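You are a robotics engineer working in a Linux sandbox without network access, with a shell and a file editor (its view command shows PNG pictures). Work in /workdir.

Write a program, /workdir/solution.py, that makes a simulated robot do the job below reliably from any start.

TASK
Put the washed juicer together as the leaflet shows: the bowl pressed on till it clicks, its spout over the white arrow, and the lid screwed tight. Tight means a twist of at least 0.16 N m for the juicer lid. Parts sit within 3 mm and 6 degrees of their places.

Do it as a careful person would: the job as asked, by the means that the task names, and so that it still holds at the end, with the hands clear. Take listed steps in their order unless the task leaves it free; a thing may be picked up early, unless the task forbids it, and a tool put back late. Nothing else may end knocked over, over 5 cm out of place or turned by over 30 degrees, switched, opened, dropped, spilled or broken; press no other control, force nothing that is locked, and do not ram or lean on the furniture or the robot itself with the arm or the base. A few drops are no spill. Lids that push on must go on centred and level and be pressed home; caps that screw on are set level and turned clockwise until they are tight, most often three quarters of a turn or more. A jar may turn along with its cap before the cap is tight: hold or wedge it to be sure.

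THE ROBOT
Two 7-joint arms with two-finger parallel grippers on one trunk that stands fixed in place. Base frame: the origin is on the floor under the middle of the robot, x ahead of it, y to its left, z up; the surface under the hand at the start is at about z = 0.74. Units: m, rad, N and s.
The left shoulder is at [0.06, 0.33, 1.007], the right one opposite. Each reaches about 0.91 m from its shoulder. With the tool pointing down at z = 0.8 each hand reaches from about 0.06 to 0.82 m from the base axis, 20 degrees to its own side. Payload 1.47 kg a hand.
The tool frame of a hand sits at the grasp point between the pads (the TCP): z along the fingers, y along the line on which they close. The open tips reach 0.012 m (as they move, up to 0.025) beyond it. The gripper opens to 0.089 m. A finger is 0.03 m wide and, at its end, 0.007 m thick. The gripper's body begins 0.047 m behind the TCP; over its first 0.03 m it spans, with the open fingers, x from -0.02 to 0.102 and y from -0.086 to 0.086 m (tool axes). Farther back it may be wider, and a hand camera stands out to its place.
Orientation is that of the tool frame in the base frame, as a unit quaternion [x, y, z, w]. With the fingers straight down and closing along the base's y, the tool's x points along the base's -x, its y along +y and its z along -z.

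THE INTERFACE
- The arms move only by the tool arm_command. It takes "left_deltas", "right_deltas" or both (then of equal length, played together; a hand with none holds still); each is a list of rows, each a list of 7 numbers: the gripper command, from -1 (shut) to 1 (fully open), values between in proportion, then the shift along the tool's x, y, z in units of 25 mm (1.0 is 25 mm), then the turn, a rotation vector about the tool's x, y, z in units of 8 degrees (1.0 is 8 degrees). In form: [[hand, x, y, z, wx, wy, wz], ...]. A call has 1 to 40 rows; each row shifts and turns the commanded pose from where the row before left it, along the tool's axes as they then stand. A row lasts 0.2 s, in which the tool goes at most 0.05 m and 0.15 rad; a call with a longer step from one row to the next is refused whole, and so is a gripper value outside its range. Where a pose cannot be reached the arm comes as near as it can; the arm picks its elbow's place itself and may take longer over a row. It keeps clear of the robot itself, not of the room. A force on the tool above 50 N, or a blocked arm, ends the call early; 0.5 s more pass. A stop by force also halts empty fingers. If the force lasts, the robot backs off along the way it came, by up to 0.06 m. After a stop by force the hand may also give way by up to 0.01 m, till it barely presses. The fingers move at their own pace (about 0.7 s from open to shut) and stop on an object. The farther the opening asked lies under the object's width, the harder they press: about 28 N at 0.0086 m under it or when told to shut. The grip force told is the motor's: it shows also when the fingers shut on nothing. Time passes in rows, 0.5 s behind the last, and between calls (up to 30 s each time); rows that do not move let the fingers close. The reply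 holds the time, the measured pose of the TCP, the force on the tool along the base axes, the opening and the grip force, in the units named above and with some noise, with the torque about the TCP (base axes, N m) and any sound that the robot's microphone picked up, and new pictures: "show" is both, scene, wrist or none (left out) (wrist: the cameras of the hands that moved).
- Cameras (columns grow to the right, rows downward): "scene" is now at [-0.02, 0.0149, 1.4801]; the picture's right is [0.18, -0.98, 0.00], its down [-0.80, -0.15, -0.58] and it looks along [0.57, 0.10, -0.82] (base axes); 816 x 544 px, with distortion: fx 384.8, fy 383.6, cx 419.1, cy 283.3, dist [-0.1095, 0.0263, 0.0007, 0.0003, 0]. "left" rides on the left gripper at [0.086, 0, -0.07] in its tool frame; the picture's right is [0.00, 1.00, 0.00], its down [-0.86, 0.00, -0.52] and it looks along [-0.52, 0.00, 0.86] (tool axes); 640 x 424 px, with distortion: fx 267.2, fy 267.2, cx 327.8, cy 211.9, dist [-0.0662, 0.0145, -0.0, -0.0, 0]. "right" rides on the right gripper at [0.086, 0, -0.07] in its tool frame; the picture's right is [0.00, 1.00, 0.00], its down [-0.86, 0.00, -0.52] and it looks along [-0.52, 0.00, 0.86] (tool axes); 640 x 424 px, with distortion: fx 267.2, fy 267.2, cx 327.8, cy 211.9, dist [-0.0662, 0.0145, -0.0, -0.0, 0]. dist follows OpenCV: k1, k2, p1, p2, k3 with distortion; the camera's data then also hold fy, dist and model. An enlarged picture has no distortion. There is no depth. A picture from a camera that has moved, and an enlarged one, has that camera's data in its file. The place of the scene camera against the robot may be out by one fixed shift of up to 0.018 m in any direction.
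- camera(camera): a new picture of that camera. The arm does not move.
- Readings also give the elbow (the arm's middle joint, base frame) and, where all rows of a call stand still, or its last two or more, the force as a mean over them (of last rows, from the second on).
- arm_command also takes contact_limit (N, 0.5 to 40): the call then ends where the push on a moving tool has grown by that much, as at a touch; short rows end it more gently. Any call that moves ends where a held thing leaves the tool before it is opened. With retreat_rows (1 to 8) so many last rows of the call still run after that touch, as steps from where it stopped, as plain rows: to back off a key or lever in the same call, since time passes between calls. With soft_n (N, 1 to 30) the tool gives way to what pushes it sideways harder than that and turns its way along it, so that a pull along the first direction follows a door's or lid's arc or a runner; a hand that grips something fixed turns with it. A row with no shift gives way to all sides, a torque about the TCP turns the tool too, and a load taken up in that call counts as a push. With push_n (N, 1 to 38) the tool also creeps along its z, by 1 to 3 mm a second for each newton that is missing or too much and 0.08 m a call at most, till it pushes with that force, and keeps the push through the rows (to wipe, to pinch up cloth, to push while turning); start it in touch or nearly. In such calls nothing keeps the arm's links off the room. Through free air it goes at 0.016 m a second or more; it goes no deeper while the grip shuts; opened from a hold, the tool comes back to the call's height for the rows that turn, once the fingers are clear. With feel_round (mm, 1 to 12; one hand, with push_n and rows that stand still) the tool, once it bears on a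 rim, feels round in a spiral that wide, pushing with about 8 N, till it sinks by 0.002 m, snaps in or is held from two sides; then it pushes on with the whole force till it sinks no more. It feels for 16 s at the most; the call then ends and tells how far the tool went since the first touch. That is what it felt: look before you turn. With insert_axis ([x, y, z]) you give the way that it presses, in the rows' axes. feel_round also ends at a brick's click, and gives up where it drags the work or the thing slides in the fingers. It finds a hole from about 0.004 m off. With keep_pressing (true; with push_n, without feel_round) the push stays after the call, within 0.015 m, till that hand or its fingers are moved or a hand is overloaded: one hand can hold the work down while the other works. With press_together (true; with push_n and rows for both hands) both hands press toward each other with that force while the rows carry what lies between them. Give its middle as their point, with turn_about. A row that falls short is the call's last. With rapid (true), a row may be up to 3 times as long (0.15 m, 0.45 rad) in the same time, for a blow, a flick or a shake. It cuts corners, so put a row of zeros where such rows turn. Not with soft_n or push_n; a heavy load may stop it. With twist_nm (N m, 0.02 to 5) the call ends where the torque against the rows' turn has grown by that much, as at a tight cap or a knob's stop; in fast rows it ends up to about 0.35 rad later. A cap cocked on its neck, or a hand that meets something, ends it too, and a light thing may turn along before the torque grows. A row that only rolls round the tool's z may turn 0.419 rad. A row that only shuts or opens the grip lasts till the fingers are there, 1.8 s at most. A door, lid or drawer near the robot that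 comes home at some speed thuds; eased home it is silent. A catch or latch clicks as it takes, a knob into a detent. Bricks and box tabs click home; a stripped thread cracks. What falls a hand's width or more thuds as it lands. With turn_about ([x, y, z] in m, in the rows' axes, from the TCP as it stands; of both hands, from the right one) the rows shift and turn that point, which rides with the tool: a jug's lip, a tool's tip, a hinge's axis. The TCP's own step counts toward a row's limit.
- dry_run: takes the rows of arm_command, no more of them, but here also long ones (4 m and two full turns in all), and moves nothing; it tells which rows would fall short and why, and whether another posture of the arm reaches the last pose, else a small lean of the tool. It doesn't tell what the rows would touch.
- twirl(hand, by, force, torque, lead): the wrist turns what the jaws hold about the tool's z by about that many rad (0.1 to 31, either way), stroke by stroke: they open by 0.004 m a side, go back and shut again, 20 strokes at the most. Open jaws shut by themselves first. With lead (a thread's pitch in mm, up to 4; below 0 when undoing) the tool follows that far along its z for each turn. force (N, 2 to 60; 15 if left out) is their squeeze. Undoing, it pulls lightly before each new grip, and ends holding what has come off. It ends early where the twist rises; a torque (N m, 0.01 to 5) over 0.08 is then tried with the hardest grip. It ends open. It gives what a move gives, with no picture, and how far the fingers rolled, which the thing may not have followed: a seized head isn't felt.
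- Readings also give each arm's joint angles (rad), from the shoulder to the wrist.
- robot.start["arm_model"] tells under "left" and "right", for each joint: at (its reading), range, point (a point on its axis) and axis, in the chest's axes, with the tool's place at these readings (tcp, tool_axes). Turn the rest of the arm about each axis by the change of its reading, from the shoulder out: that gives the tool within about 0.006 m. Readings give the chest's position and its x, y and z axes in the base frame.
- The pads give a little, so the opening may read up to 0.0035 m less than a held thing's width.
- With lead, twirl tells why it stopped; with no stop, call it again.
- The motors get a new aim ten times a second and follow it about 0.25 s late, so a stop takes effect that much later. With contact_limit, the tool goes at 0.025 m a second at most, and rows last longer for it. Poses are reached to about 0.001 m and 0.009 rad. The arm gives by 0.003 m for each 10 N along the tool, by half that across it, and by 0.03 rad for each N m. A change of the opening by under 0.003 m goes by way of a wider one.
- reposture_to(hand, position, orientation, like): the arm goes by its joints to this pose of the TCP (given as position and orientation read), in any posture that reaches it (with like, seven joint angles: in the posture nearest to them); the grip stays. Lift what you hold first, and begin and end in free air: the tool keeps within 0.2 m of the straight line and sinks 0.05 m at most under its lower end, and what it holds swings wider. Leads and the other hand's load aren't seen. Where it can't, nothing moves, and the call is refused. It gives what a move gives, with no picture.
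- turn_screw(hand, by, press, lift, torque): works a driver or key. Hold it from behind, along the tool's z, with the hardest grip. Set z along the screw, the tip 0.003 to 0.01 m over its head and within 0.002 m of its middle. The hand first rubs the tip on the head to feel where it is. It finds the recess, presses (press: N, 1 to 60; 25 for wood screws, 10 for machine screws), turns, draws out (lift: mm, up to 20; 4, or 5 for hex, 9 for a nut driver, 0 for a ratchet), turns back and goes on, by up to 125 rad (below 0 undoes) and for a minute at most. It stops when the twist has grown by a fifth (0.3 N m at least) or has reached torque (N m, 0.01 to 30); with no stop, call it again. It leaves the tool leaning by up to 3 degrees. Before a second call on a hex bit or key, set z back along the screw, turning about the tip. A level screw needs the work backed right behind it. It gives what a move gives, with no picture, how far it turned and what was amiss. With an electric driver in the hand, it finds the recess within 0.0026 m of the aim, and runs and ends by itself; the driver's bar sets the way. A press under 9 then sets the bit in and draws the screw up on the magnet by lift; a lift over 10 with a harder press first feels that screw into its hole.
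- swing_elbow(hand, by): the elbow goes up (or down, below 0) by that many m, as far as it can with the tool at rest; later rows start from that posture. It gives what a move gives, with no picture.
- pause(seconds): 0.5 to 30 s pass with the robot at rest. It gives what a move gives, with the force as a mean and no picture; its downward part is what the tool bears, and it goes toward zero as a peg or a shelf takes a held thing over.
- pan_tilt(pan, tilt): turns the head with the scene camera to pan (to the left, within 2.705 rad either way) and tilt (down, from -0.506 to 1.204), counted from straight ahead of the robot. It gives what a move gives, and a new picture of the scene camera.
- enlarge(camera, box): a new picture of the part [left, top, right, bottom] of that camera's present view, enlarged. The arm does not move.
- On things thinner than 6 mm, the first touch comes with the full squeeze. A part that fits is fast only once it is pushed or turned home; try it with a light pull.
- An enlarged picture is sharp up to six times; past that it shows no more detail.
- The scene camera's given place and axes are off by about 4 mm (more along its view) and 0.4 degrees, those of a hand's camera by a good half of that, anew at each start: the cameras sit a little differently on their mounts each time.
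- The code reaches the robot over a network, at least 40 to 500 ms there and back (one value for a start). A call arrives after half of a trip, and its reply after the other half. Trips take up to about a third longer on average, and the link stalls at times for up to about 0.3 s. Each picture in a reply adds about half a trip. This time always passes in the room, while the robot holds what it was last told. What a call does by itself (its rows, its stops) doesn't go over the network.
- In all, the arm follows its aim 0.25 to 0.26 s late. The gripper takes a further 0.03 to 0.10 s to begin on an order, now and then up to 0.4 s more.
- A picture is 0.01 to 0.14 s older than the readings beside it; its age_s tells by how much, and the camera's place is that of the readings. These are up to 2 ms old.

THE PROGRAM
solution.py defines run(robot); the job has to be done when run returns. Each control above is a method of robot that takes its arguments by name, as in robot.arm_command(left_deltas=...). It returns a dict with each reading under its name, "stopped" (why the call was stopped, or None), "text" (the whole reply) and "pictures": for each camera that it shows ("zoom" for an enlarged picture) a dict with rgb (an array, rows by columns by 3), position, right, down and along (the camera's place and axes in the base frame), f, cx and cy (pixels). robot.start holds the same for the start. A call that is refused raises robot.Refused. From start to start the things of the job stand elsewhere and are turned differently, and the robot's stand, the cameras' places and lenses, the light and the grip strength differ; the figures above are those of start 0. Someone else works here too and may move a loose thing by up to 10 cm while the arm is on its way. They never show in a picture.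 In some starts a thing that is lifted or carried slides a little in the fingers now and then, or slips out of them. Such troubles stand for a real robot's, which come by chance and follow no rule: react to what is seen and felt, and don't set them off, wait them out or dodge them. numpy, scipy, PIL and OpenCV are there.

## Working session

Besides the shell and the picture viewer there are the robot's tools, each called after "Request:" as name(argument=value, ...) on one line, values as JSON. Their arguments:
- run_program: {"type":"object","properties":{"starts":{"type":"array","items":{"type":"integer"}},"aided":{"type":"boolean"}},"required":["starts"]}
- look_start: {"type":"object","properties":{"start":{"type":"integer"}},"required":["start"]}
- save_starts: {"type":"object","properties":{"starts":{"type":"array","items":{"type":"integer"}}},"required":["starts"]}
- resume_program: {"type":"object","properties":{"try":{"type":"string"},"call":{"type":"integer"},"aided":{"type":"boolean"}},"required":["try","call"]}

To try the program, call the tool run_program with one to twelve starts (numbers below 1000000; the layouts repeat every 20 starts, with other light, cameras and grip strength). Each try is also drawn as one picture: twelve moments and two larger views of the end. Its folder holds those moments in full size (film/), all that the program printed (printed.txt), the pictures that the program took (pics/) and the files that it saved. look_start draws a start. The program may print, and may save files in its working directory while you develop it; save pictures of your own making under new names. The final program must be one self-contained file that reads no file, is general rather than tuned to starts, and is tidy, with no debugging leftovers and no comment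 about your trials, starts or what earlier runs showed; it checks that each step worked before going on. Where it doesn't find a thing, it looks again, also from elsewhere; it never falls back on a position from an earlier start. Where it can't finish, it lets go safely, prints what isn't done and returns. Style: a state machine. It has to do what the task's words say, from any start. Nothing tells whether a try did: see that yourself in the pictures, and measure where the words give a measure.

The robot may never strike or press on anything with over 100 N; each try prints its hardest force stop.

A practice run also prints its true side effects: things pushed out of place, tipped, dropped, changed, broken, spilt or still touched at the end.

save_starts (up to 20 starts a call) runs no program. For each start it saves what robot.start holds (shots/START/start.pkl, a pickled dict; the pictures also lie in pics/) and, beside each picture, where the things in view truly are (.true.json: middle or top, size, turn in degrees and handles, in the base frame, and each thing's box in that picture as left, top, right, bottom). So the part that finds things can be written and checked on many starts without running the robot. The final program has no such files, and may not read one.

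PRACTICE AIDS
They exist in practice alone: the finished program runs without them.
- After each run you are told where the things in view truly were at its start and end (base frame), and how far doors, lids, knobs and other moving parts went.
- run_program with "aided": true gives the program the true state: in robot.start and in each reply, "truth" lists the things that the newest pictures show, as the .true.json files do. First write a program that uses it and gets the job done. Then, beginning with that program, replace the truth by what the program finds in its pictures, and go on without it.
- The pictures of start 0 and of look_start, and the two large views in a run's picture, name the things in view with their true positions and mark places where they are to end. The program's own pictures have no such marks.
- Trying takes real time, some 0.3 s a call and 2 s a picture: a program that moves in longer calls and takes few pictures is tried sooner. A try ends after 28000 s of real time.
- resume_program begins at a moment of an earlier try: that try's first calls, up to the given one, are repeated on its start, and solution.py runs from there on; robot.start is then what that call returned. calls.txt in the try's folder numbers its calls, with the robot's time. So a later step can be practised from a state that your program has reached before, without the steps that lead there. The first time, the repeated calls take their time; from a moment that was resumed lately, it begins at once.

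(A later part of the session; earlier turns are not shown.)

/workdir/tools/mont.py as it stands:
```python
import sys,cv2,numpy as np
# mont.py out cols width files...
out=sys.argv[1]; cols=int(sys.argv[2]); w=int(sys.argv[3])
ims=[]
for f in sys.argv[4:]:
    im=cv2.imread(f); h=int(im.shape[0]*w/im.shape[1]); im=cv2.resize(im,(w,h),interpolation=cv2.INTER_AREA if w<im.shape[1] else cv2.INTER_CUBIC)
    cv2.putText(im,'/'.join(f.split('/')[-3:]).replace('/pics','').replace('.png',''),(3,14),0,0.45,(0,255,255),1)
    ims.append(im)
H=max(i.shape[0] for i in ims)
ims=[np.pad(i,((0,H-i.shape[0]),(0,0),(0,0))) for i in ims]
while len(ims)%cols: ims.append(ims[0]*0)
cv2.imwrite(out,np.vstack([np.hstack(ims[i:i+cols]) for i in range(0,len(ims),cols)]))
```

Request:
run_program(starts=[20,22,23,25,26,29,31,33,34,35,37,39], aided=true)

```text
start 20: the program ran to its end; ended at 149 s after 101 calls; force stops 0; side effects: none; picture: runs/011_start20/film.png
truly, at the start (base frame, m): juicer sieve middle [0.64, -0.172, 0.771], turned 91.0 degrees; juicer auger middle [0.716, -0.052, 0.773], turned -37.0 degrees; juicer pusher middle [0.43, -0.172, 0.773], turned 73.0 degrees; juicer bowl middle [0.569, 0.221, 0.772], turned 49.0 degrees; juicer lid middle [0.406, 0.021, 0.782], turned 59.0 degrees; blue bottle hood middle [0.465, 0.365, 0.762], turned 90.0 degrees; pink bottle hood middle [0.555, 0.365, 0.762], turned 90.0 degrees; juicer motor middle [0.57, -0.025, 0.802], turned -90.0 degrees; yellow bottle hood middle [0.645, 0.365, 0.762], turned 90.0 degrees; yellow bottle collar middle [0.455, 0.455, 0.751], turned 90.0 degrees; blue bottle collar middle [0.545, 0.455, 0.751], turned 90.0 degrees
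truly, at the end (base frame, m): juicer sieve middle [0.57, -0.024, 0.87], turned 106.0 degrees; juicer auger middle [0.57, -0.026, 0.877], turned -30.0 degrees; juicer pusher middle [0.432, -0.178, 0.762], turned 30.0 degrees; juicer bowl middle [0.549, -0.036, 0.857], turned -90.0 degrees; juicer lid middle [0.57, -0.025, 0.922], turned 111.0 degrees; yellow bottle collar middle [0.455, 0.455, 0.751], turned 90.0 degrees; blue bottle hood middle [0.465, 0.365, 0.762], turned 90.0 degrees
ce on the tool changed by as much as was asked; the commanded pose now lies on the row's line, as far along as the tool got
    in [ 1.5  1.  85.5] 0 -90.0 [3.7, 1.9, -1.8]
    end [ 1.5  1.  85.5] 0 -90.0
sieve plan 0.01 right 0 1 [ 0.653 -0.216  0.816] 0.09 0.06 0.118
   err [0.0001 0.     0.0006] [-0.007 -0.007 -0.   ] q7 -0.105
    lift 55.0 w 0.0071 g 27.7 off [ 1.  -1.8 -1.9] yaw -1 tilt 2
    over 57.0 w 0.0064 g 27.8 off [ 1.8 -1.5 -5.5] yaw 2 tilt 5
    in [ 0.  1. 99.] 0 106.0 [-0.1, -1.6, 1.3]
    end [ 0.  1. 99.] 0 106.0
auger plan 0.76 right 10 0 [ 0.713 -0.053  0.813] 0.0 -0.02 0.056
   err [-0.0002  0.0001  0.    ] [ 0.005 -0.    -0.001] q7 0.014
    lift 72.6 w 0.0162 g 27.9 off [ 1.6 -0.2  1.4] yaw 0 tilt 0
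    over 74.5 w 0.0162 g 28.3 off [1.2 1.  1.1] yaw 0 tilt 1
    in [  0.    0.  104.5] 0 -30.0 [-0.2, 0.0, -0.6]
    end [  0.   -1.  104.5] 0 -30.0
lid plan 0.07 left 0 0 [0.406 0.021 0.812] -0.6 0.08 0.257
   err [-0.0003  0.     -0.0001] [ 0.002 -0.001 -0.001] q7 -0.456
    lift 98.6 w 0.0429 g 27.7 off [-0.4  0.6  0.2] yaw 0 tilt 0
    over 100.9 w 0.0429 g 27.7 off [-0.3  0.9  0.1] yaw 0 tilt 0
    in [  0.   0. 146.] 0 105.0 [-0.6, -0.3, 0.3]
    screw [0.05, 0.07, 0.02] -47.0 [0.883, 0.968] None
  .. screw 122.6 [] stopped in row 27 (left hand): the torque grew by the amount asked; the commanded pose is now the measured one
    screw [0.06, -0.02, -0.24] 111.0 [0.879, 0.964] stopped in row 27 (left hand): the torque grew by the amount asked; the commanded pose is now the measured one
    end [  0.   0. 140.] 0 111.0
pusher plan 0.01 right 0 0 [ 0.43  -0.172  0.813] 0.09 -0.02 0.318
   err [ 0.0008  0.0008 -0.0002] [0.003 0.003 0.004] q7 -0.08
  .. pusher lift 141.7 ['heard: thud'] stopped in row 8 (right hand): the held thing left the tool; the commanded pose is now the measured one
!! LOST pusher pusher lift [ 0.431 -0.173  1.051] w a turn about the tool's z of: [3.316, -2.967]
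chest position: [0.0002, -0.0001, 1.0071]
chest axes: [[1.0, 0.0, 0.0], [0.0, 1.0, 0.0], [0.0, 0.0, 1.0]]
head pan, tilt: [0.145, 0.956]
heard: thud
stopped in row 8 (right hand): the held thing left the tool; the commanded pose is now the measured one
!! now {'name': 'juicer pusher', 'centre': [0.432, -0.178, 0.762], 'size': [0.048, 0.048, 0.066], 'yaw': 30.0, 'tilt': 82, 'foot_top_z': [0.724, 0.799]}
TIPPED {'name': 'juicer pusher', 'centre': [0.432, -0.178, 0.762], 'size': [0.048, 0.048, 0.066], 'yaw': 30.0, 'tilt': 82, 'foot_top_z': [0.724, 0.799]}

start 22: the program ran to its end; ended at 146 s after 99 calls; force stops 0; side effects: none; picture: runs/011_start22/film.png
truly, at the start (base frame, m): juicer sieve middle [0.695, -0.195, 0.771], turned 18.0 degrees; juicer auger middle [0.524, -0.239, 0.773], turned 32.0 degrees; juicer pusher middle [0.436, -0.136, 0.773], turned -161.0 degrees; juicer bowl middle [0.622, 0.224, 0.772], turned 166.0 degrees; juicer lid middle [0.414, 0.059, 0.782], turned 72.0 degrees; juicer motor middle [0.57, -0.025, 0.802], turned -90.0 degrees
truly, at the end (base frame, m): juicer sieve middle [0.571, -0.026, 0.87], turned 32.0 degrees; juicer auger middle [0.57, -0.025, 0.877], turned 44.0 degrees; juicer pusher middle [0.571, -0.025, 0.947], turned 119.0 degrees; juicer bowl middle [0.549, -0.036, 0.857], turned -90.0 degrees; juicer lid middle [0.57, -0.025, 0.922], turned 37.0 degrees; yellow bottle collar middle [0.455, 0.455, 0.751], turned 90.0 degrees; blue bottle hood middle [0.465, 0.365, 0.762], turned 90.0 degrees
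bowl plan 0.21 left 0 -1 [0.665 0.164 0.807] -2.07 0.0 0.096
   err [ 0.0006 -0.0008  0.0007] [0.002 0.001 0.   ] q7 -2.325
    lift 18.1 w 0.0048 g 26.5 off [ 1.1 -1.9 -0.2] yaw 1 tilt 0
    over 21.8 w 0.0048 g 26.6 off [ 1.5  1.1 -0.7] yaw 0 tilt 0
  .. bowl insert 27.1 ['heard: snap'] stopped in row 12 (left hand): the force on the tool changed by as much as was asked; the commanded pose now lies on the row's line, as far along as the tool got
    in [ 1.5  1.  85.5] 0 -90.0 [4.0, -1.4, -1.1]
    end [ 1.5  1.  85.5] 0 -90.0
sieve plan 0.01 right 0 -1 [ 0.681 -0.152  0.816] 0.03 -0.09 0.076
   err [ 0.0003 -0.0002  0.0003] [ 0.     0.    -0.001] q7 -0.147
    lift 47.0 w 0.0073 g 27.6 off [-0.5  1.7 -1.5] yaw 2 tilt 2
    over 49.5 w 0.0073 g 28.2 off [-1.3  1.5 -1.3] yaw 2 tilt 2
    in [ 1. -1. 99.] 0 32.0 [0.8, 1.7, 0.6]
    end [ 0. -1. 99.] 0 32.0
auger plan 0.01 right 0 0 [ 0.524 -0.239  0.813] 0.1 -0.02 0.248
   err [ 0.0011 -0.0005  0.    ] [-0.006 -0.003  0.   ] q7 -0.201
    lift 67.0 w 0.0155 g 27.9 off [-0.9 -0.5 -0. ] yaw 0 tilt 1
    over 69.5 w 0.0155 g 27.7 off [-1.4 -0.6 -0.6] yaw -1 tilt 0
    in [  0.    0.  104.5] 0 44.0 [-1.1, 0.4, 0.2]
    end [  0.    0.  104.5] 0 44.0
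lid plan 0.04 right 0 0 [0.414 0.059 0.812] 0.42 -0.02 0.196
   err [-0.0006  0.0001 -0.0015] [-0.     0.007 -0.002] q7 -0.438
    lift 87.6 w 0.0445 g 27.6 off [0.6 0.4 1.7] yaw 0 tilt 0
    over 89.9 w 0.0445 g 28.0 off [ 0.7 -0.3  0.8] yaw 1 tilt 0
    in [  0.   0. 146.] 0 30.0 [2.7, 1.4, 1.4]
    screw [-0.03, 0.09, 0.0] -114.0 [0.883, 0.968] None
  .. screw 112.6 [] stopped in row 27 (right hand): the torque grew by the amount asked; the commanded pose is now the measured one
    screw [0.0, -0.03, -0.24] 37.0 [0.879, 0.964] stopped in row 27 (right hand): the torque grew by the amount asked; the commanded pose is now the measured one
    end [  0.   0. 140.] 0 37.0
pusher plan 0.14 right 0 0 [ 0.436 -0.136  0.813] 1.43 -0.02 0.298
   err [-0.0005  0.0002  0.    ] [ 0.001  0.002 -0.001] q7 -1.452
    lift 128.8 w 0.0479 g 27.9 off [-0.7  0.2 -0.4] yaw 0 tilt 0
    over 131.9 w 0.0479 g 27.3 off [ 0.   0.1 -0.1] yaw 0 tilt 0
    in [  1.    0.  174.5] 0 119.0 [-0.9, 0.8, 1.5]
    end [  1.    0.  174.5] 0 119.0

start 23: the program ran to its end; ended at 131 s after 98 calls; force stops 0; side effects: none; picture: runs/011_start23/film.png
truly, at the start (base frame, m): juicer sieve middle [0.411, 0.052, 0.771], turned -40.0 degrees; juicer auger middle [0.593, -0.04, 0.773], turned -14.0 degrees; juicer pusher middle [0.482, -0.071, 0.773], turned -97.0 degrees; juicer bowl middle [0.63, 0.342, 0.772], turned -74.0 degrees; juicer lid middle [0.457, 0.343, 0.782], turned 168.0 degrees; juicer motor middle [0.57, 0.075, 0.802], turned -90.0 degrees; blue bottle hood middle [0.465, 0.465, 0.762], turned 90.0 degrees; pink bottle hood middle [0.555, 0.465, 0.762], turned 90.0 degrees
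truly, at the end (base frame, m): juicer sieve middle [0.57, 0.076, 0.87], turned -30.0 degrees; juicer pusher middle [0.571, 0.075, 0.947], turned -75.0 degrees; juicer bowl middle [0.549, 0.063, 0.857], turned -88.0 degrees; juicer lid middle [0.57, 0.075, 0.922], turned 140.0 degrees; blue bottle hood middle [0.465, 0.465, 0.762], turned 90.0 degrees; yellow bottle collar middle [0.455, 0.555, 0.751], turned 90.0 degrees
bowl plan 0.02 left 0 -1 [0.647 0.41  0.807] -0.12 0.11 0.13
   err [-0.    -0.     0.001] [ 0.004 -0.008 -0.003] q7 -0.405
    lift 17.5 w 0.005 g 26.6 off [ 0.9  0.7 -0.5] yaw 2 tilt 1
    over 20.4 w 0.005 g 26.5 off [ 1.   0.5 -0.9] yaw 2 tilt 0
  .. bowl insert 25.6 ['heard: snap'] stopped in row 12 (left hand): the force on the tool changed by as much as was asked; the commanded pose now lies on the row's line, as far along as the tool got
    in [ 1.1  0.8 85.5] 0 -88.0 [-3.3, 1.7, -1.0]
    end [ 1.1  0.8 85.5] 0 -88.0
sieve plan 0.01 left 0 1 [0.382 0.017 0.816] 0.07 0.02 0.272
   err [0.     0.0008 0.0006] [-0.002  0.001  0.   ] q7 0.0
    lift 36.7 w 0.0069 g 27.5 off [-1.  -2.2 -1.5] yaw 1 tilt 2
    over 38.8 w 0.0069 g 27.2 off [-0.9 -1.8 -1.7] yaw 1 tilt 2
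    in [ 1.  1. 99.] 0 -29.0 [-1.6, -2.3, -0.3]
    end [ 0.  1. 99.] 0 -30.0
auger plan 0.29 left -10 0 [ 0.593 -0.043  0.813] -0.89 -0.06 0.045
   err [ 0.0005  0.0007 -0.0018] [-0.    -0.     0.001] q7 -0.93
    lift 55.7 w 0.0157 g 27.5 off [ 0.3 -0.2  1. ] yaw 1 tilt 1
    over 58.2 w 0.0157 g 28.4 off [ 0.6 -0.6  1.2] yaw 0 tilt 0
    in [  0.    0.  104.5] 0 45.0 [0.6, 1.1, 4.9]
    end [  0.    0.  104.5] 0 45.0
lid plan 0.01 left 0 0 [0.457 0.343 0.812] 0.02 -0.06 0.323
   err [-0.0015  0.0004  0.0015] [-0.004 -0.008  0.002] q7 -0.016
    lift 77.0 w 0.0437 g 27.4 off [ 0.7 -0.1 -0. ] yaw 0 tilt 1
    over 79.9 w 0.0437 g 28.3 off [ 0.1 -0.6 -1. ] yaw 1 tilt 1
    in [  0.   0. 146.] 0 135.0 [-3.2, 0.3, 0.3]
    screw [0.33, 0.16, 0.03] -9.0 [0.883, 0.968] None
  .. screw 102.4 [] stopped in row 28 (left hand): the torque grew by the amount asked; the commanded pose is now the measured one
    screw [-0.02, 0.0, -0.22] 140.0 [0.879, 0.964] stopped in row 28 (left hand): the torque grew by the amount asked; the commanded pose is now the measured one
    end [  0.   0. 140.] 0 140.0
pusher plan 0.02 left 0 0 [ 0.482 -0.071  0.813] -0.15 -0.06 0.14
   err [-0.0002  0.0001 -0.0011] [-0.004 -0.    -0.004] q7 -0.182
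    lift 116.0 w 0.0481 g 27.4 off [ 0.2 -0.3  1.3] yaw 0 tilt 1
    over 118.0 w 0.0481 g 27.3 off [-0.3 -0.1  0.6] yaw 0 tilt 0
    in [  1.    0.  174.5] 0 -75.0 [-1.6, -1.5, 1.6]
    end [  1.    0.  174.5] 0 -75.0

start 25: the program ran to its end; ended at 70 s after 44 calls; force stops 0; side effects: none; picture: runs/011_start25/film.png
truly, at the start (base frame, m): juicer sieve middle [0.657, -0.291, 0.771], turned -168.0 degrees; juicer auger middle [0.776, -0.072, 0.773], turned -39.0 degrees; juicer pusher middle [0.48, -0.142, 0.773], turned -170.0 degrees; juicer bowl middle [0.688, 0.098, 0.772], turned 174.0 degrees; juicer lid middle [0.511, 0.055, 0.782], turned 82.0 degrees; juicer motor middle [0.62, -0.125, 0.802], turned -90.0 degrees; blue bottle hood middle [0.515, 0.265, 0.762], turned 90.0 degrees; pink bottle hood middle [0.605, 0.265, 0.762], turned 90.0 degrees; yellow bottle collar middle [0.505, 0.355, 0.751], turned 90.0 degrees
truly, at the end (base frame, m): juicer sieve middle [0.62, -0.125, 0.87], turned -150.0 degrees; juicer auger middle [0.81, -0.209, 0.765], turned 82.0 degrees; juicer pusher middle [0.48, -0.142, 0.773], turned -170.0 degrees; juicer bowl middle [0.599, -0.136, 0.857], turned -89.0 degrees; juicer lid middle [0.511, 0.055, 0.782], turned 82.0 degrees; juicer leaflet middle [0.953, -0.106, 0.873], turned -95.0 degrees; juicer motor middle [0.62, -0.125, 0.802], turned -90.0 degrees; yellow bottle hood middle [0.695, 0.265, 0.762], turned 90.0 degrees; pink bottle hood middle [0.605, 0.265, 0.762], turned 90.0 degrees; blue bottle hood middle [0.515, 0.265, 0.762], turned 90.0 degrees
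bowl plan 0.6 right 20 1 [0.7   0.024 0.806] -0.39 1.63 0.068
   err [-0.0005 -0.0007 -0.0001] [ 0.001 -0.004 -0.   ] q7 0.353
    lift 21.5 w 0.0057 g 27.0 off [-1.5 -2.2  0.2] yaw 1 tilt 1
    over 25.4 w 0.0057 g 27.2 off [ 2.1 -1.6  0.7] yaw 1 tilt 1
  .. bowl insert 31.6 ['heard: snap'] stopped in row 12 (right hand): the force on the tool changed by as much as was asked; the commanded pose now lies on the row's line, as far along as the tool got
    in [ 1.3  1.4 85.5] 0 -89.0 [4.5, 2.3, -1.4]
    end [ 1.3  1.4 85.5] 0 -89.0
sieve plan 0.01 right 0 1 [ 0.655 -0.336  0.816] -0.04 -0.01 0.127
   err [-0.     -0.0001 -0.0005] [ 0.     0.006 -0.002] q7 -0.059
    lift 47.6 w 0.0081 g 28.2 off [ 1.4 -0.6  0.6] yaw 0 tilt 1
    over 50.7 w 0.0081 g 27.6 off [ 1.  -0.9  0.1] yaw 0 tilt 1
    in [ 0.  0. 99.] 0 -150.0 [0.2, -0.9, 1.0]
    end [ 0.  0. 99.] 0 -150.0
auger plan 0.98 right 20 0 [ 0.771 -0.074  0.812] 0.02 -0.1 0.049
!! MOVED auger [0.776, -0.072, 0.773] -39.0 -> [0.784, -0.095, 0.773] -37.0 1 at auger down 65.9
!! MOVED auger [0.784, -0.095, 0.773] -37.0 -> [0.808, -0.207, 0.765] 79.0 123 at auger down 67.3
   err [-0.0066  0.0021 -0.0181] [0.004 0.027 0.009] q7 -0.063
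TIPPED {'name': 'juicer auger', 'centre': [0.81, -0.209, 0.765], 'size': [0.058, 0.058, 0.066], 'yaw': 82.0, 'tilt': 123, 'foot_top_z': [0.712, 0.817]}

start 26: the program ran to its end; ended at 151 s after 101 calls; force stops 0; side effects: none; picture: runs/011_start26/film.png
truly, at the start (base frame, m): juicer sieve middle [0.692, -0.131, 0.771], turned -23.0 degrees; juicer auger middle [0.479, -0.032, 0.773], turned 4.0 degrees; juicer pusher middle [0.439, 0.072, 0.773], turned -86.0 degrees; juicer bowl middle [0.709, 0.289, 0.772], turned -70.0 degrees; juicer lid middle [0.469, 0.28, 0.782], turned 139.0 degrees; juicer motor middle [0.62, 0.025, 0.802], turned -90.0 degrees
truly, at the end (base frame, m): juicer sieve middle [0.62, 0.026, 0.87], turned -31.0 degrees; juicer pusher middle [0.62, 0.024, 0.947], turned -91.0 degrees; juicer bowl middle [0.598, 0.015, 0.857], turned -92.0 degrees; juicer lid middle [0.62, 0.025, 0.922], turned 125.0 degrees; yellow bottle collar middle [0.505, 0.505, 0.751], turned 90.0 degrees; blue bottle hood middle [0.515, 0.415, 0.762], turned 90.0 degrees
bowl plan 0.01 left 0 1 [0.717 0.258 0.807] -0.07 0.05 0.062
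   err [ 0.      0.0014 -0.001 ] [ 0.004  0.004 -0.006] q7 -0.337
    lift 17.5 w 0.0049 g 18.4 off [ 1.1  1.  -0.2] yaw 0 tilt 0
    over 20.7 w 0.0049 g 18.7 off [ 1.   0.2 -1.5] yaw -2 tilt 1
  .. bowl insert 25.6 ['heard: snap'] stopped in row 12 (left hand): the force on the tool changed by as much as was asked; the commanded pose now lies on the row's line, as far along as the tool got
    in [ 0.9  1.2 85.5] 0 -92.0 [4.9, -1.4, -2.6]
    end [ 0.9  1.2 85.5] 0 -92.0
sieve plan 0.06 right 0 1 [ 0.698 -0.176  0.816] -0.11 -0.5 0.066
   err [ 0.0008 -0.0005  0.0004] [-0.002  0.004  0.004] q7 0.106
    lift 44.7 w 0.0072 g 20.0 off [ 0.5 -0.7 -0.6] yaw -1 tilt 2
    over 47.1 w 0.0072 g 20.1 off [ 0.8 -2.  -1.3] yaw -1 tilt 1
    in [ 0.  1. 99.] 0 -31.0 [0.9, -0.7, 0.8]
    end [ 0.  1. 99.] 0 -31.0
auger plan 0.13 left 0 0 [ 0.479 -0.032  0.813] -1.31 -0.02 0.168
   err [-0.0003 -0.0002  0.0005] [ 0.003 -0.001  0.003] q7 -1.648
    lift 70.5 w 0.0162 g 19.8 off [ 0.7  0.8 -1.4] yaw 0 tilt 0
    over 73.6 w 0.0162 g 20.2 off [-0.6  0.4 -1.3] yaw -4 tilt 0
    in [  0.    0.  104.5] 0 86.0 [-0.8, 0.4, 0.6]
    end [  0.    0.  104.5] 0 86.0
lid plan 0.03 left 0 0 [0.469 0.28  0.812] -0.07 -0.02 0.309
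   err [-0.0014  0.0012 -0.0012] [-0.002  0.002  0.002] q7 -0.433
    lift 90.8 w 0.0448 g 20.0 off [ 1.2 -0.7  2.2] yaw 0 tilt 0
    over 93.7 w 0.0448 g 19.8 off [ 1.4 -0.4  1.3] yaw 0 tilt 0
    in [  0.   0. 146.] 0 120.0 [3.5, -1.2, 0.3]
    screw [0.09, -0.06, 0.03] -24.0 [0.882, 0.969] None
  .. screw 115.6 [] stopped in row 27 (left hand): the torque grew by the amount asked; the commanded pose is now the measured one
    screw [0.09, 0.05, -0.21] 125.0 [0.879, 0.964] stopped in row 27 (left hand): the torque grew by the amount asked; the commanded pose is now the measured one
    end [  0.   0. 140.] 0 125.0
pusher plan 0.23 right 10 0 [0.437 0.07  0.813] -0.24 -0.04 0.214
   err [-0.0008  0.0007 -0.0003] [-0.002 -0.004 -0.003] q7 0.492
    lift 135.3 w 0.0476 g 19.5 off [-0.6 -0.8 -0.3] yaw -1 tilt 1
    over 137.7 w 0.0476 g 20.5 off [-0.7 -0.7  0.1] yaw 0 tilt 0
    in [  0.   -1.  174.5] 0 -90.0 [-0.1, 0.5, 0.4]
    end [  0.   -1.  174.5] 0 -91.0

start 29: the program ran to its end; ended at 172 s after 118 calls; force stops 0; side effects: none; picture: runs/011_start29/film.png
truly, at the start (base frame, m): juicer sieve middle [0.706, -0.227, 0.771], turned -85.0 degrees; juicer auger middle [0.471, -0.232, 0.773], turned 14.0 degrees; juicer pusher middle [0.6, -0.243, 0.773], turned 114.0 degrees; juicer bowl middle [0.673, 0.127, 0.772], turned 75.0 degrees; juicer lid middle [0.444, 0.061, 0.782], turned -139.0 degrees; juicer motor middle [0.62, -0.075, 0.802], turned -90.0 degrees; blue bottle hood middle [0.515, 0.315, 0.762], turned 90.0 degrees
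truly, at the end (base frame, m): juicer sieve middle [0.62, -0.075, 0.87], turned -60.0 degrees; juicer pusher middle [0.619, -0.074, 0.947], turned 120.0 degrees; juicer bowl middle [0.599, -0.087, 0.857], turned -88.0 degrees; juicer lid middle [0.62, -0.075, 0.922], turned -151.0 degrees
e': [0.128, 0.149, 0.064], 'yaw': 71.0, 'tilt': 0, 'foot_top_z': [0.74, 0.804]}
bowl plan 0.64 left 10 1 [0.721 0.06  0.807] 0.89 -1.81 0.037
   err [-0.0001 -0.0001  0.0002] [-0.007 -0.004 -0.001] q7 0.976
    lift 40.8 w 0.005 g 24.2 off [-0.5 -0.7  0.2] yaw 2 tilt 1
    over 46.9 w 0.005 g 24.2 off [1.2 0.6 0.3] yaw 2 tilt 1
    in [ 1.1  0.8 87.5] 1 -88.0 [-0.4, 0.5, 1.5]
    end [ 1.1  1.8 86.5] 0 -88.0
sieve plan 0.01 right 0 1 [ 0.71  -0.272  0.816] -0.0 -0.09 0.069
!! MOVED sieve [0.706, -0.227, 0.771] -85.0 -> [0.706, -0.295, 0.776] -73.0 10 at sieve down 67.2
!! MOVED sieve [0.706, -0.295, 0.776] -73.0 -> [0.705, -0.287, 0.771] -76.0 0 at sieve down 68.0
   err [-0.0006  0.0004 -0.0009] [-0.004  0.002 -0.001] q7 -0.223
sieve plan 0.01 right 0 1 [ 0.704 -0.332  0.816] -0.01 -0.09 0.078
   err [ 0.0003  0.0007 -0.0005] [ 0.002  0.002 -0.003] q7 -0.232
    lift 77.7 w 0.0073 g 25.2 off [-0.2 -1.3  0.2] yaw 0 tilt 1
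    over 80.4 w 0.0073 g 24.8 off [ 0.4 -0.8 -0. ] yaw 0 tilt 2
  .. sieve insert 85.8 ['heard: snap'] None
    in [ 0.  0. 99.] 0 -60.0 [0.4, -1.0, 2.5]
    end [ 0.  0. 99.] 0 -60.0
auger plan 0.01 right 0 0 [ 0.471 -0.232  0.813] 0.01 0.1 0.298
   err [0.0007 0.0018 0.0006] [-0.004  0.001  0.004] q7 -0.096
    lift 96.8 w 0.016 g 24.9 off [-0.5  0.2 -0.4] yaw 1 tilt 0
    over 99.4 w 0.016 g 25.2 off [-0.6  0.4 -1.1] yaw 1 tilt 0
    in [  0.    1.  104.5] 0 31.0 [-1.6, -2.4, 0.2]
    end [  0.    1.  104.5] 0 30.0
lid plan 0.02 right 0 0 [0.444 0.061 0.812] -0.08 0.1 0.174
   err [ 0.0003 -0.0003 -0.0002] [-0.001 -0.003  0.006] q7 -0.077
    lift 117.6 w 0.0447 g 24.8 off [0.1 0.8 1.1] yaw -1 tilt 0
    over 120.2 w 0.0447 g 24.8 off [-0.  -0.3  1. ] yaw 0 tilt 0
    in [  0.   0. 146.] 0 -151.0 [-0.1, -0.6, 4.3]
    screw [-0.13, -0.17, 0.03] 57.0 [0.883, 0.968] None
  .. screw 142.3 [] stopped in row 27 (right hand): the torque grew by the amount asked; the commanded pose is now the measured one
    screw [-0.05, -0.01, -0.18] -151.0 [0.879, 0.964] stopped in row 27 (right hand): the torque grew by the amount asked; the commanded pose is now the measured one
    end [  0.   0. 140.] 0 -151.0
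pusher plan 0.17 right 0 0 [ 0.6   -0.243  0.813] 0.26 0.1 0.175
   err [-0.0005  0.0004  0.0005] [0.004 0.001 0.002] q7 -0.435
    lift 156.2 w 0.0482 g 24.6 off [-0.1  0.3 -0.9] yaw 0 tilt 0
    over 158.5 w 0.0482 g 24.5 off [-0.5 -0.2 -0.7] yaw 0 tilt 0
    in [ -1.    1.  174.5] 0 120.0 [-0.3, -0.2, 1.6]
    end [ -1.    1.  174.5] 0 120.0

start 31: the program crashed; ended at 8 s after 3 calls; force stops 0; side effects: none; picture: runs/011_start31/film.png
truly, at the start (base frame, m): juicer sieve middle [0.768, -0.221, 0.771], turned -52.0 degrees; juicer auger middle [0.635, -0.236, 0.773], turned -121.0 degrees; juicer pusher middle [0.537, -0.085, 0.773], turned 112.0 degrees; juicer bowl middle [0.706, 0.184, 0.772], turned 178.0 degrees; juicer lid middle [0.516, 0.08, 0.782], turned -93.0 degrees
truly, at the end (base frame, m): juicer sieve middle [0.768, -0.221, 0.771], turned -52.0 degrees; juicer auger middle [0.635, -0.236, 0.773], turned -121.0 degrees; juicer pusher middle [0.537, -0.085, 0.773], turned 112.0 degrees; juicer bowl middle [0.706, 0.184, 0.772], turned 178.0 degrees; juicer lid middle [0.516, 0.08, 0.782], turned -93.0 degrees
Traceback (most recent call last):
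  File "solution.py", line 137, in run
    M=b.X('motor'); X=b.X(name)
  File "solution.py", line 122, in X
    t=s.truth[n]; c=np.array(t['centre']); a=np.radians(t['yaw'])
      ~~~~~~~^^^
KeyError: 'motor'

start 33: the program ran to its end; ended at 79 s after 46 calls; force stops 0; side effects: none; picture: runs/011_start33/film.png
truly, at the start (base frame, m): juicer sieve middle [0.726, -0.136, 0.771], turned -161.0 degrees; juicer auger middle [0.74, 0.086, 0.773], turned 157.0 degrees; juicer pusher middle [0.561, -0.143, 0.773], turned -19.0 degrees; juicer bowl middle [0.544, 0.252, 0.772], turned 111.0 degrees; juicer lid middle [0.436, -0.068, 0.782], turned -35.0 degrees; blue bottle hood middle [0.515, 0.415, 0.762], turned 90.0 degrees; juicer motor middle [0.62, 0.025, 0.802], turned -90.0 degrees; pink bottle hood middle [0.605, 0.415, 0.762], turned 90.0 degrees; yellow bottle collar middle [0.505, 0.505, 0.751], turned 90.0 degrees
truly, at the end (base frame, m): juicer sieve middle [0.619, 0.025, 0.87], turned -150.0 degrees; juicer auger middle [0.784, 0.051, 0.768], turned 112.0 degrees; juicer pusher middle [0.561, -0.143, 0.773], turned -19.0 degrees; juicer bowl middle [0.599, 0.014, 0.857], turned -88.0 degrees; juicer lid middle [0.436, -0.068, 0.782], turned -35.0 degrees; juicer motor middle [0.62, 0.025, 0.802], turned -90.0 degrees; juicer leaflet middle [0.951, 0.087, 0.873], turned -89.0 degrees
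bowl plan 0.3 left 0 -1 [0.567 0.201 0.807] -2.0 0.98 0.2
   err [ 0.0002 -0.0002 -0.0005] [0.005 0.003 0.006] q7 -2.334
    lift 18.6 w 0.0049 g 26.5 off [ 0.  -1.6  0.7] yaw 2 tilt 0
    over 23.9 w 0.0049 g 26.4 off [0.9 0.9 0.6] yaw 1 tilt 0
  .. bowl insert 29.5 ['heard: snap'] stopped in row 12 (left hand): the force on the tool changed by as much as was asked; the commanded pose now lies on the row's line, as far along as the tool got
    in [ 1.1  1.8 85.5] 0 -88.0 [2.9, 1.7, -1.8]
    end [ 1.1  1.8 85.5] 0 -88.0
sieve plan 0.09 right 0 1 [ 0.717 -0.181  0.816] -0.42 -0.5 0.048
   err [0.0002 0.0002 0.0006] [ 0.004  0.002 -0.   ] q7 0.312
    lift 50.1 w 0.0072 g 28.2 off [-0.7 -1.9 -1.6] yaw 1 tilt 1
    over 53.0 w 0.0072 g 28.2 off [-0.3 -1.5 -2.1] yaw 1 tilt 2
    in [-1.  0. 99.] 0 -150.0 [-0.7, -0.7, 4.4]
    end [-1.  0. 99.] 0 -150.0
auger plan 0.84 left 30 0 [0.739 0.094 0.811] -1.28 -0.03 0.05
!! MOVED auger [0.74, 0.086, 0.773] 157.0 -> [0.76, 0.075, 0.773] 156.0 0 at auger down 75.6
!! MOVED auger [0.76, 0.075, 0.773] 156.0 -> [0.784, 0.051, 0.768] 112.0 77 at auger down 76.5
   err [-0.0046 -0.0019 -0.0091] [ 0.004  0.015 -0.003] q7 -1.772
TIPPED {'name': 'juicer auger', 'centre': [0.784, 0.051, 0.768], 'size': [0.058, 0.058, 0.066], 'yaw': 112.0, 'tilt': 77, 'foot_top_z': [0.728, 0.809]}

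start 34: the program ran to its end; ended at 171 s after 101 calls; force stops 0; side effects: none; picture: runs/011_start34/film.png
truly, at the start (base frame, m): juicer sieve middle [0.7, -0.126, 0.771], turned 95.0 degrees; juicer auger middle [0.448, -0.184, 0.773], turned -107.0 degrees; juicer pusher middle [0.703, -0.225, 0.773], turned -114.0 degrees; juicer bowl middle [0.661, 0.148, 0.772], turned 7.0 degrees; juicer lid middle [0.486, 0.128, 0.782], turned -37.0 degrees; juicer motor middle [0.57, -0.075, 0.802], turned -90.0 degrees; blue bottle hood middle [0.465, 0.315, 0.762], turned 90.0 degrees; pink bottle hood middle [0.555, 0.315, 0.762], turned 90.0 degrees
truly, at the end (base frame, m): juicer sieve middle [0.57, -0.075, 0.87], turned 165.0 degrees; juicer auger middle [0.57, -0.074, 0.877], turned -28.0 degrees; juicer pusher middle [0.571, -0.075, 0.947], turned -139.0 degrees; juicer bowl middle [0.549, -0.086, 0.857], turned -89.0 degrees; juicer lid middle [0.57, -0.075, 0.922], turned -60.0 degrees; yellow bottle collar middle [0.455, 0.405, 0.751], turned 90.0 degrees
bowl plan 0.12 left 0 1 [0.686 0.138 0.807] 1.21 -0.04 0.068
   err [-0.0019 -0.0007 -0.0025] [0.    0.    0.002] q7 1.194
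    lift 21.8 w 0.0047 g 26.4 off [-0.6  1.   1.3] yaw 0 tilt 0
    over 25.7 w 0.0047 g 27.0 off [ 0.2 -0.3  2.3] yaw 1 tilt 1
    in [ 1.3  0.4 86.5] 0 -89.0 [-1.5, 0.8, 2.0]
    end [ 1.3  0.4 86.5] 0 -89.0
sieve plan 0.29 right -8 1 [ 0.664 -0.154  0.816] -1.19 -0.12 0.081
   err [ 0.0015  0.0015 -0.0013] [-0.002 -0.003 -0.003] q7 1.012
    lift 55.6 w 0.0079 g 27.4 off [-0.9 -1.3  1.4] yaw -1 tilt 2
    over 58.9 w 0.0079 g 27.7 off [ 1.5 -1.7  1.3] yaw -1 tilt 2
  .. sieve insert 65.6 ['heard: snap'] stopped in row 15 (right hand): the force on the tool changed by as much as was asked; the commanded pose now lies on the row's line, as far along as the tool got
    in [  0.   0. 100.] 2 164.0 [0.4, -0.4, 0.3]
    end [ 0.  0. 99.] 0 165.0
auger plan 0.12 right 0 0 [ 0.448 -0.184  0.813] -0.66 0.06 0.306
   err [-0.0019  0.0011  0.0012] [ 0.004 -0.003 -0.   ] q7 0.646
    lift 79.0 w 0.0158 g 28.1 off [ 2.2 -0.3 -1.4] yaw 0 tilt 1
    over 81.7 w 0.0158 g 27.4 off [ 1.1  1.5 -2.1] yaw 0 tilt 0
    in [ -1.    0.  120.5] 1 -60.0 [1.9, 1.1, 0.0]
    in [ -1.    0.  105.5] 2 -28.0 [1.1, -0.2, 3.2]
    end [  0.    1.  104.5] 0 -28.0
lid plan 0.02 right 0 0 [0.486 0.128 0.812] 0.1 0.06 0.097
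   err [-0.0002  0.0009  0.0004] [0.002 0.001 0.004] q7 -0.068
    lift 107.5 w 0.0448 g 27.5 off [0.4 0.4 0.4] yaw 0 tilt 0
    over 110.7 w 0.0448 g 27.3 off [-0.3 -0.9 -1.6] yaw -5 tilt 0
    in [  0.   0. 146.] 0 -65.0 [-1.1, 0.0, 0.7]
    screw [-0.02, -0.01, 0.04] 143.0 [0.882, 0.968] None
  .. screw 135.6 [] stopped in row 26 (right hand): the torque grew by the amount asked; the commanded pose is now the measured one
    screw [-0.01, 0.01, -0.09] -60.0 [0.879, 0.964] stopped in row 26 (right hand): the torque grew by the amount asked; the commanded pose is now the measured one
    end [  0.   0. 140.] 0 -60.0
pusher plan 0.08 right 0 0 [ 0.703 -0.225  0.813] 0.73 0.06 0.071
   err [-0.0002 -0.0006 -0.0018] [0.001 0.003 0.001] q7 -0.712
    lift 152.6 w 0.0472 g 26.8 off [ 0.4 -0.2 -3.7] yaw -3 tilt 0
    over 155.7 w 0.0472 g 27.3 off [ 0.2  1.2 -4.3] yaw -3 tilt 1
    in [  1.   -1.  174.5] 0 -139.0 [-0.2, 1.8, -0.1]
    end [  1.    0.  174.5] 0 -139.0

start 35: the program ran to its end; ended at 114 s after 81 calls; force stops 2, the hardest at 58 N; side effects: none; picture: runs/011_start35/film.png
truly, at the start (base frame, m): juicer sieve middle [0.628, -0.065, 0.771], turned 17.0 degrees; juicer auger middle [0.745, 0.012, 0.773], turned -56.0 degrees; juicer pusher middle [0.493, -0.013, 0.773], turned 2.0 degrees; juicer bowl middle [0.64, 0.336, 0.772], turned 174.0 degrees; juicer lid middle [0.473, 0.218, 0.782], turned -86.0 degrees; blue bottle hood middle [0.515, 0.465, 0.762], turned 90.0 degrees; juicer motor middle [0.62, 0.075, 0.802], turned -90.0 degrees; pink bottle hood middle [0.605, 0.465, 0.762], turned 90.0 degrees
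truly, at the end (base frame, m): juicer sieve middle [0.627, -0.066, 0.771], turned 16.0 degrees; juicer auger middle [0.697, -0.061, 0.768], turned -63.0 degrees; juicer pusher middle [0.493, -0.013, 0.773], turned 2.0 degrees; juicer bowl middle [0.599, 0.063, 0.857], turned -88.0 degrees; juicer lid middle [0.473, 0.218, 0.782], turned -86.0 degrees; juicer motor middle [0.62, 0.075, 0.802], turned -90.0 degrees; juicer leaflet middle [0.91, 0.076, 0.873], turned -89.0 degrees
3, -0.517, 2.248, -0.415, 1.735, -1.503]
right_elbow: [-0.1401, -0.385, 1.2167]
left joints allow a turn about the tool's z of: [3.491, -2.618]
chest position: [-0.0001, 0.0001, 1.007]
chest axes: [[1.0, 0.0, 0.0], [0.0, 1.0, 0.0], [0.0, 0.0, 1.0]]
head pan, tilt: [0.274, 0.906]
!! now {'name': 'juicer sieve', 'centre': [0.628, -0.065, 0.771], 'size': [0.098, 0.096, 0.063], 'yaw': 17.0, 'tilt': 0, 'foot_top_z': [0.74, 0.803]}
sieve plan 0.04 left 0 1 [ 0.589 -0.089  0.816] -0.34 -0.02 0.047
   err [0.006  0.0515 0.113 ] [-0.022 -0.002  0.331] q7 0.414
!! LOST sieve sieve lift [ 0.595 -0.038  0.931] t angles: [0.14, -0.93, -0.517, 2.248, -0.415, 1.735, -1.503]
right_elbow: [-0.1401, -0.385, 1.2167]
left joints allow a turn about the tool's z of: [3.491, -2.618]
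chest position: [-0.0001, 0.0001, 1.007]
chest axes: [[1.0, 0.0, 0.0], [0.0, 1.0, 0.0], [0.0, 0.0, 1.0]]
head pan, tilt: [0.274, 0.906]
!! now {'name': 'juicer sieve', 'centre': [0.628, -0.065, 0.771], 'size': [0.098, 0.096, 0.063], 'yaw': 17.0, 'tilt': 0, 'foot_top_z': [0.74, 0.803]}
auger plan 1.13 right 30 0 [0.743 0.004 0.811] 1.07 -0.13 0.029
  .. auger hover 98.2 [] stopped in row 25 (left hand): the force on the tool passed its limit at 58 N (the readings are from after the stop) (hand on the other arm); the commanded pose is now the measured one
  .. auger down 100.3 [] stopped in row 4 (right hand): the force on the tool passed its limit at 50 N (the readings are from after the stop); the commanded pose is now the measured one
   err [0.0023 0.004  0.0111] [ 0.013 -0.024  0.01 ] q7 -1.435
  .. auger lift 105.9 [] stopped in row 6 (right hand): the arm was blocked (hand on the other arm); the commanded pose is now the measured one
!! LOST auger auger lift [ 0.738 -0.007  0.879] n: [0.0002, -0.0001, 1.0071]
chest axes: [[1.0, -0.0001, -0.0002], [0.0001, 1.0, 0.0001], [0.0002, -0.0001, 1.0]]
head pan, tilt: [0.274, 0.906]
stops so far: 3, the hardest at 58 N
stopped in row 6 (right hand): the arm was blocked (hand on the other arm); the commanded pose is now the measured one
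  .. auger lift 113.1 [] stopped in row 10 (right hand): the arm was blocked; the commanded pose is now the measured one
!! now {'name': 'juicer auger', 'centre': [0.697, -0.061, 0.768], 'size': [0.058, 0.058, 0.066], 'yaw': -63.0, 'tilt': 78, 'foot_top_z': [0.721, 0.815]}
TIPPED {'name': 'juicer auger', 'centre': [0.697, -0.061, 0.768], 'size': [0.058, 0.058, 0.066], 'yaw': -63.0, 'tilt': 78, 'foot_top_z': [0.721, 0.815]}

start 37: the program ran to its end; ended at 60 s after 33 calls; force stops 0; side effects: none; picture: runs/011_start37/film.png
truly, at the start (base frame, m): juicer sieve middle [0.706, -0.281, 0.771], turned 2.0 degrees; juicer auger middle [0.546, -0.207, 0.773], turned 80.0 degrees; juicer pusher middle [0.548, -0.028, 0.773], turned 23.0 degrees; juicer bowl middle [0.697, 0.148, 0.772], turned -120.0 degrees; juicer lid middle [0.499, 0.136, 0.782], turned -99.0 degrees; blue bottle hood middle [0.565, 0.315, 0.762], turned 90.0 degrees; juicer motor middle [0.67, -0.075, 0.802], turned -90.0 degrees
truly, at the end (base frame, m): juicer sieve middle [0.714, -0.327, 0.779], turned -2.0 degrees; juicer auger middle [0.546, -0.207, 0.773], turned 80.0 degrees; juicer pusher middle [0.548, -0.028, 0.773], turned 23.0 degrees; juicer bowl middle [0.649, -0.086, 0.857], turned -90.0 degrees; juicer lid middle [0.499, 0.136, 0.782], turned -99.0 degrees
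bowl plan 0.44 left 10 -1 [0.733 0.197 0.807] -0.07 0.85 0.08
   err [-0.0012  0.0008 -0.0006] [0.007 0.002 0.005] q7 -0.091
    lift 19.6 w 0.0053 g 26.8 off [ 1.3 -0.2  0.7] yaw 1 tilt 1
    over 22.5 w 0.0053 g 27.0 off [1.7 0.7 0.9] yaw 0 tilt 1
  .. bowl insert 28.0 ['heard: snap'] None
    in [ 0.5  1.  85.5] 0 -90.0 [1.7, 0.0, 2.7]
    end [ 1.5  1.  85.5] 0 -90.0
sieve plan 0.06 right 0 1 [ 0.708 -0.326  0.816] 0.03 -0.6 0.074
   err [ 0.0002  0.0001 -0.0003] [-0.     0.002  0.001] q7 -0.304
  .. sieve lift 49.8 [] stopped in row 6 (right hand): the held thing left the tool; the commanded pose is now the measured one
!! LOST sieve sieve lift [ 0.708 -0.326  0.982]  joints allow a turn about the tool's z of: [3.491, -2.967]
chest position: [0.0001, 0.0002, 1.0071]
chest axes: [[1.0, 0.0, 0.0], [0.0, 1.0, 0.0], [0.0, 0.0, 1.0]]
head pan, tilt: [-0.038, 0.869]
stopped in row 6 (right hand): the held thing left the tool; the commanded pose is now the measured one
!! now {'name': 'juicer sieve', 'centre': [0.714, -0.327, 0.779], 'size': [0.098, 0.096, 0.063], 'yaw': -2.0, 'tilt': 69, 'foot_top_z': [0.721, 0.838]}
TIPPED {'name': 'juicer sieve', 'centre': [0.714, -0.327, 0.779], 'size': [0.098, 0.096, 0.063], 'yaw': -2.0, 'tilt': 69, 'foot_top_z': [0.721, 0.838]}

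start 39: the program ran to its end; ended at 178 s after 108 calls; force stops 1, the hardest at 50 N; side effects: none; picture: runs/011_start39/film.png
truly, at the start (base frame, m): juicer sieve middle [0.636, -0.216, 0.771], turned -172.0 degrees; juicer auger middle [0.448, -0.269, 0.773], turned -134.0 degrees; juicer pusher middle [0.535, -0.283, 0.773], turned 82.0 degrees; juicer bowl middle [0.62, 0.109, 0.772], turned 174.0 degrees; juicer lid middle [0.429, 0.203, 0.782], turned 18.0 degrees; juicer motor middle [0.57, -0.075, 0.802], turned -90.0 degrees; blue bottle hood middle [0.465, 0.315, 0.762], turned 90.0 degrees; pink bottle hood middle [0.555, 0.315, 0.762], turned 90.0 degrees
truly, at the end (base frame, m): juicer sieve middle [0.57, -0.076, 0.87], turned -179.0 degrees; juicer auger middle [0.57, -0.075, 0.877], turned -88.0 degrees; juicer pusher middle [0.57, -0.076, 0.947], turned 106.0 degrees; juicer bowl middle [0.549, -0.086, 0.857], turned -88.0 degrees; juicer lid middle [0.57, -0.075, 0.922], turned 6.0 degrees; yellow bottle collar middle [0.455, 0.405, 0.751], turned 90.0 degrees
2 off [ 0.7  0.8 -0.1] yaw 2 tilt 0
  .. bowl insert 31.3 ['heard: snap'] stopped in row 12 (left hand): the force on the tool changed by as much as was asked; the commanded pose now lies on the row's line, as far along as the tool got
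    in [ 1.1  1.8 85.5] 0 -88.0 [0.7, 1.6, -1.3]
    end [ 1.1  1.8 85.5] 0 -88.0
sieve plan 0.01 right 0 1 [ 0.642 -0.261  0.816] 0.02 -0.12 0.135
!! MOVED sieve [0.636, -0.216, 0.771] -172.0 -> [0.726, -0.216, 0.771] 126.0 0 at sieve down 48.1
  .. sieve down 48.1 [] stopped in row 4 (right hand): the force on the tool passed its limit at 50 N (the readings are from after the stop); the commanded pose is now the measured one
   err [-0.0001 -0.0009 -0.0001] [-0.002  0.002  0.003] q7 -0.239
sieve plan 0.09 right 0 1 [ 0.697 -0.251  0.816] -0.8 -0.12 0.08
   err [ 0.0001 -0.0006  0.0005] [-0.003 -0.003 -0.003] q7 0.557
    lift 62.0 w 0.0081 g 28.3 off [-0.4 -0.6 -0.7] yaw 1 tilt 1
    over 65.0 w 0.0081 g 27.5 off [-0.3 -0.3 -0.5] yaw 1 tilt 1
    in [ 0.  0. 99.] 0 -179.0 [-1.8, -1.3, 4.9]
    end [ 0. -1. 99.] 0 -179.0
auger plan 0.02 right 0 0 [ 0.448 -0.269  0.813] 0.12 0.06 0.328
   err [ 0.0006 -0.0002  0.0005] [ 0.003 -0.008 -0.005] q7 -0.138
    lift 85.3 w 0.0159 g 27.8 off [-1.3 -0.5  0.7] yaw 1 tilt 1
    over 88.4 w 0.0159 g 27.5 off [-1.3  0.8 -0.8] yaw 0 tilt 1
    in [  1.    0.  120.5] 1 -120.0 [0.7, 1.1, -0.2]
    in [  0.    0.  104.5] 1 -88.0 [-1.2, 0.7, 3.5]
    end [  0.    0.  104.5] 0 -88.0
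lid plan 0.02 right 0 0 [0.429 0.203 0.812] -0.13 0.06 0.074
   err [0.0007 0.0003 0.0006] [0.002 0.001 0.003] q7 0.031
    lift 114.1 w 0.0447 g 27.3 off [-0.4 -0.3  0.2] yaw 0 tilt 0
    over 117.8 w 0.0447 g 27.6 off [-0.5 -0.8 -0.6] yaw -1 tilt 0
    in [  0.   0. 146.] 0 -1.0 [-3.0, -0.8, 1.9]
    screw [-0.09, 0.14, 0.03] -145.0 [0.883, 0.968] None
  .. screw 143.2 [] stopped in row 27 (right hand): the torque grew by the amount asked; the commanded pose is now the measured one
    screw [-0.03, -0.02, -0.26] 6.0 [0.879, 0.964] stopped in row 27 (right hand): the torque grew by the amount asked; the commanded pose is now the measured one
    end [  0.   0. 140.] 0 6.0
pusher plan 0.01 right 0 0 [ 0.535 -0.283  0.813] 0.02 0.06 0.244
   err [0.0001 0.0003 0.0006] [-0.002 -0.     0.002] q7 -0.169
    lift 159.2 w 0.0477 g 27.6 off [-1.  -0.4 -0.7] yaw 0 tilt 1
    over 162.3 w 0.0477 g 28.0 off [-0.3  0.  -0.4] yaw 0 tilt 0
    in [  0.   -1.  174.5] 0 106.0 [0.4, -0.6, 0.6]
    end [  0.   -1.  174.5] 0 106.0
```

```bash
cd /workdir; grep -h -A1 -B2 "LOST" runs/011_start29/printed.txt | cut -c1-200 | head -8; echo; head -16 runs/011_start35/printed.txt | cut -c1-200; ls runs/011_start25/film runs/011_start33/film | tr '\n' ' '; tail -8 runs/011_start25/calls.txt;  python3 tools/mont.py /tmp/a.png 4 480 $(ls runs/011_start25/pics/*.png | tail -3) $(ls runs/011_start25/film/*.png | tail -1) $(ls runs/011_start33/pics/*.png | tail -3) $(ls runs/011_start33/film/*.png | tail -1) $(ls runs/011_start35/film/*.png | sed -n '5,12p')
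```

```text
bowl plan 0.25 left 0 1 [0.697 0.108 0.807] 1.64 -0.9 0.048
   err [-0.0013  0.0007 -0.0019] [0.007 0.    0.001] q7 1.688
!! LOST bowl bowl lift [0.693 0.113 0.946] int angles: [0.36, -1.033, -0.593, 2.229, -0.52, 1.82, -1.356]
right_elbow: [-0.145, -0.4374, 1.1922]

bowl plan 0.2 left 0 -1 [0.697 0.294 0.807] -1.88 0.08 0.085
   err [0.0006 0.0005 0.    ] [ 0.002 -0.003 -0.001] q7 -1.335
!! LOST bowl bowl lift [0.697 0.294 0.946] s: [0.14, -0.93, -0.517, 2.248, -0.415, 1.735, -1.503]
right_elbow: [-0.1401, -0.385, 1.2167]
left joints allow a turn about the tool's z of: [1.571, -4.712]
chest position: [-0.0001, 0.0002, 1.007]
chest axes: [[1.0, 0.0, 0.0], [0.0, 1.0, -0.0001], [0.0, 0.0001, 1.0]]
head pan, tilt: [0.274, 0.906]
!! now {'name': 'juicer bowl', 'centre': [0.679, 0.336, 0.772], 'size': [0.128, 0.149, 0.064], 'yaw': -167.0, 'tilt': 0, 'foot_top_z': [0.74, 0.804]}
bowl plan 0.18 left 0 -1 [0.733 0.351 0.807] -0.85 0.9 0.05
   err [-0.0006  0.0003 -0.0002] [ 0.003 -0.003 -0.005] q7 -0.421
    lift 40.8 w 0.0047 g 26.2 off [ 1.3 -0.8  0.4] yaw 2 tilt 0
    over 44.3 w 0.0047 g 26.2 off [1.3 1.1 0.4] yaw 1 tilt 1
  .. bowl insert 50.1 ['heard: snap'] stopped in row 12 (left hand): the force on the tool changed by as much as was asked; the commanded pose now lies on the row's line, as far along as the tool got
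    in [ 1.1  0.8 85.5] 0 -88.0 [3.2, 0.1, -2.2]
    end [ 1.1  0.8 85.5] 0 -88.0
runs/011_start25/film: 00_0s.png 01_7s.png 02_8s.png 03_14s.png 04_20s.png 05_25s.png 06_40s.png 07_48s.png 08_53s.png 09_59s.png 10_66s.png 11_70s.png  runs/011_start33/film: 00_0s.png 01_7s.png 02_13s.png 03_19s.png 04_24s.png 05_38s.png 06_44s.png 07_55s.png 08_61s.png 09_68s.png 10_79s.png 11_79s.png 37 61.0 s camera
38 63.9 s arm_command
39 64.2 s camera
40 65.9 s arm_command
41 67.3 s arm_command
42 67.6 s camera
43 69.4 s arm_command
44 69.7 s camera
```

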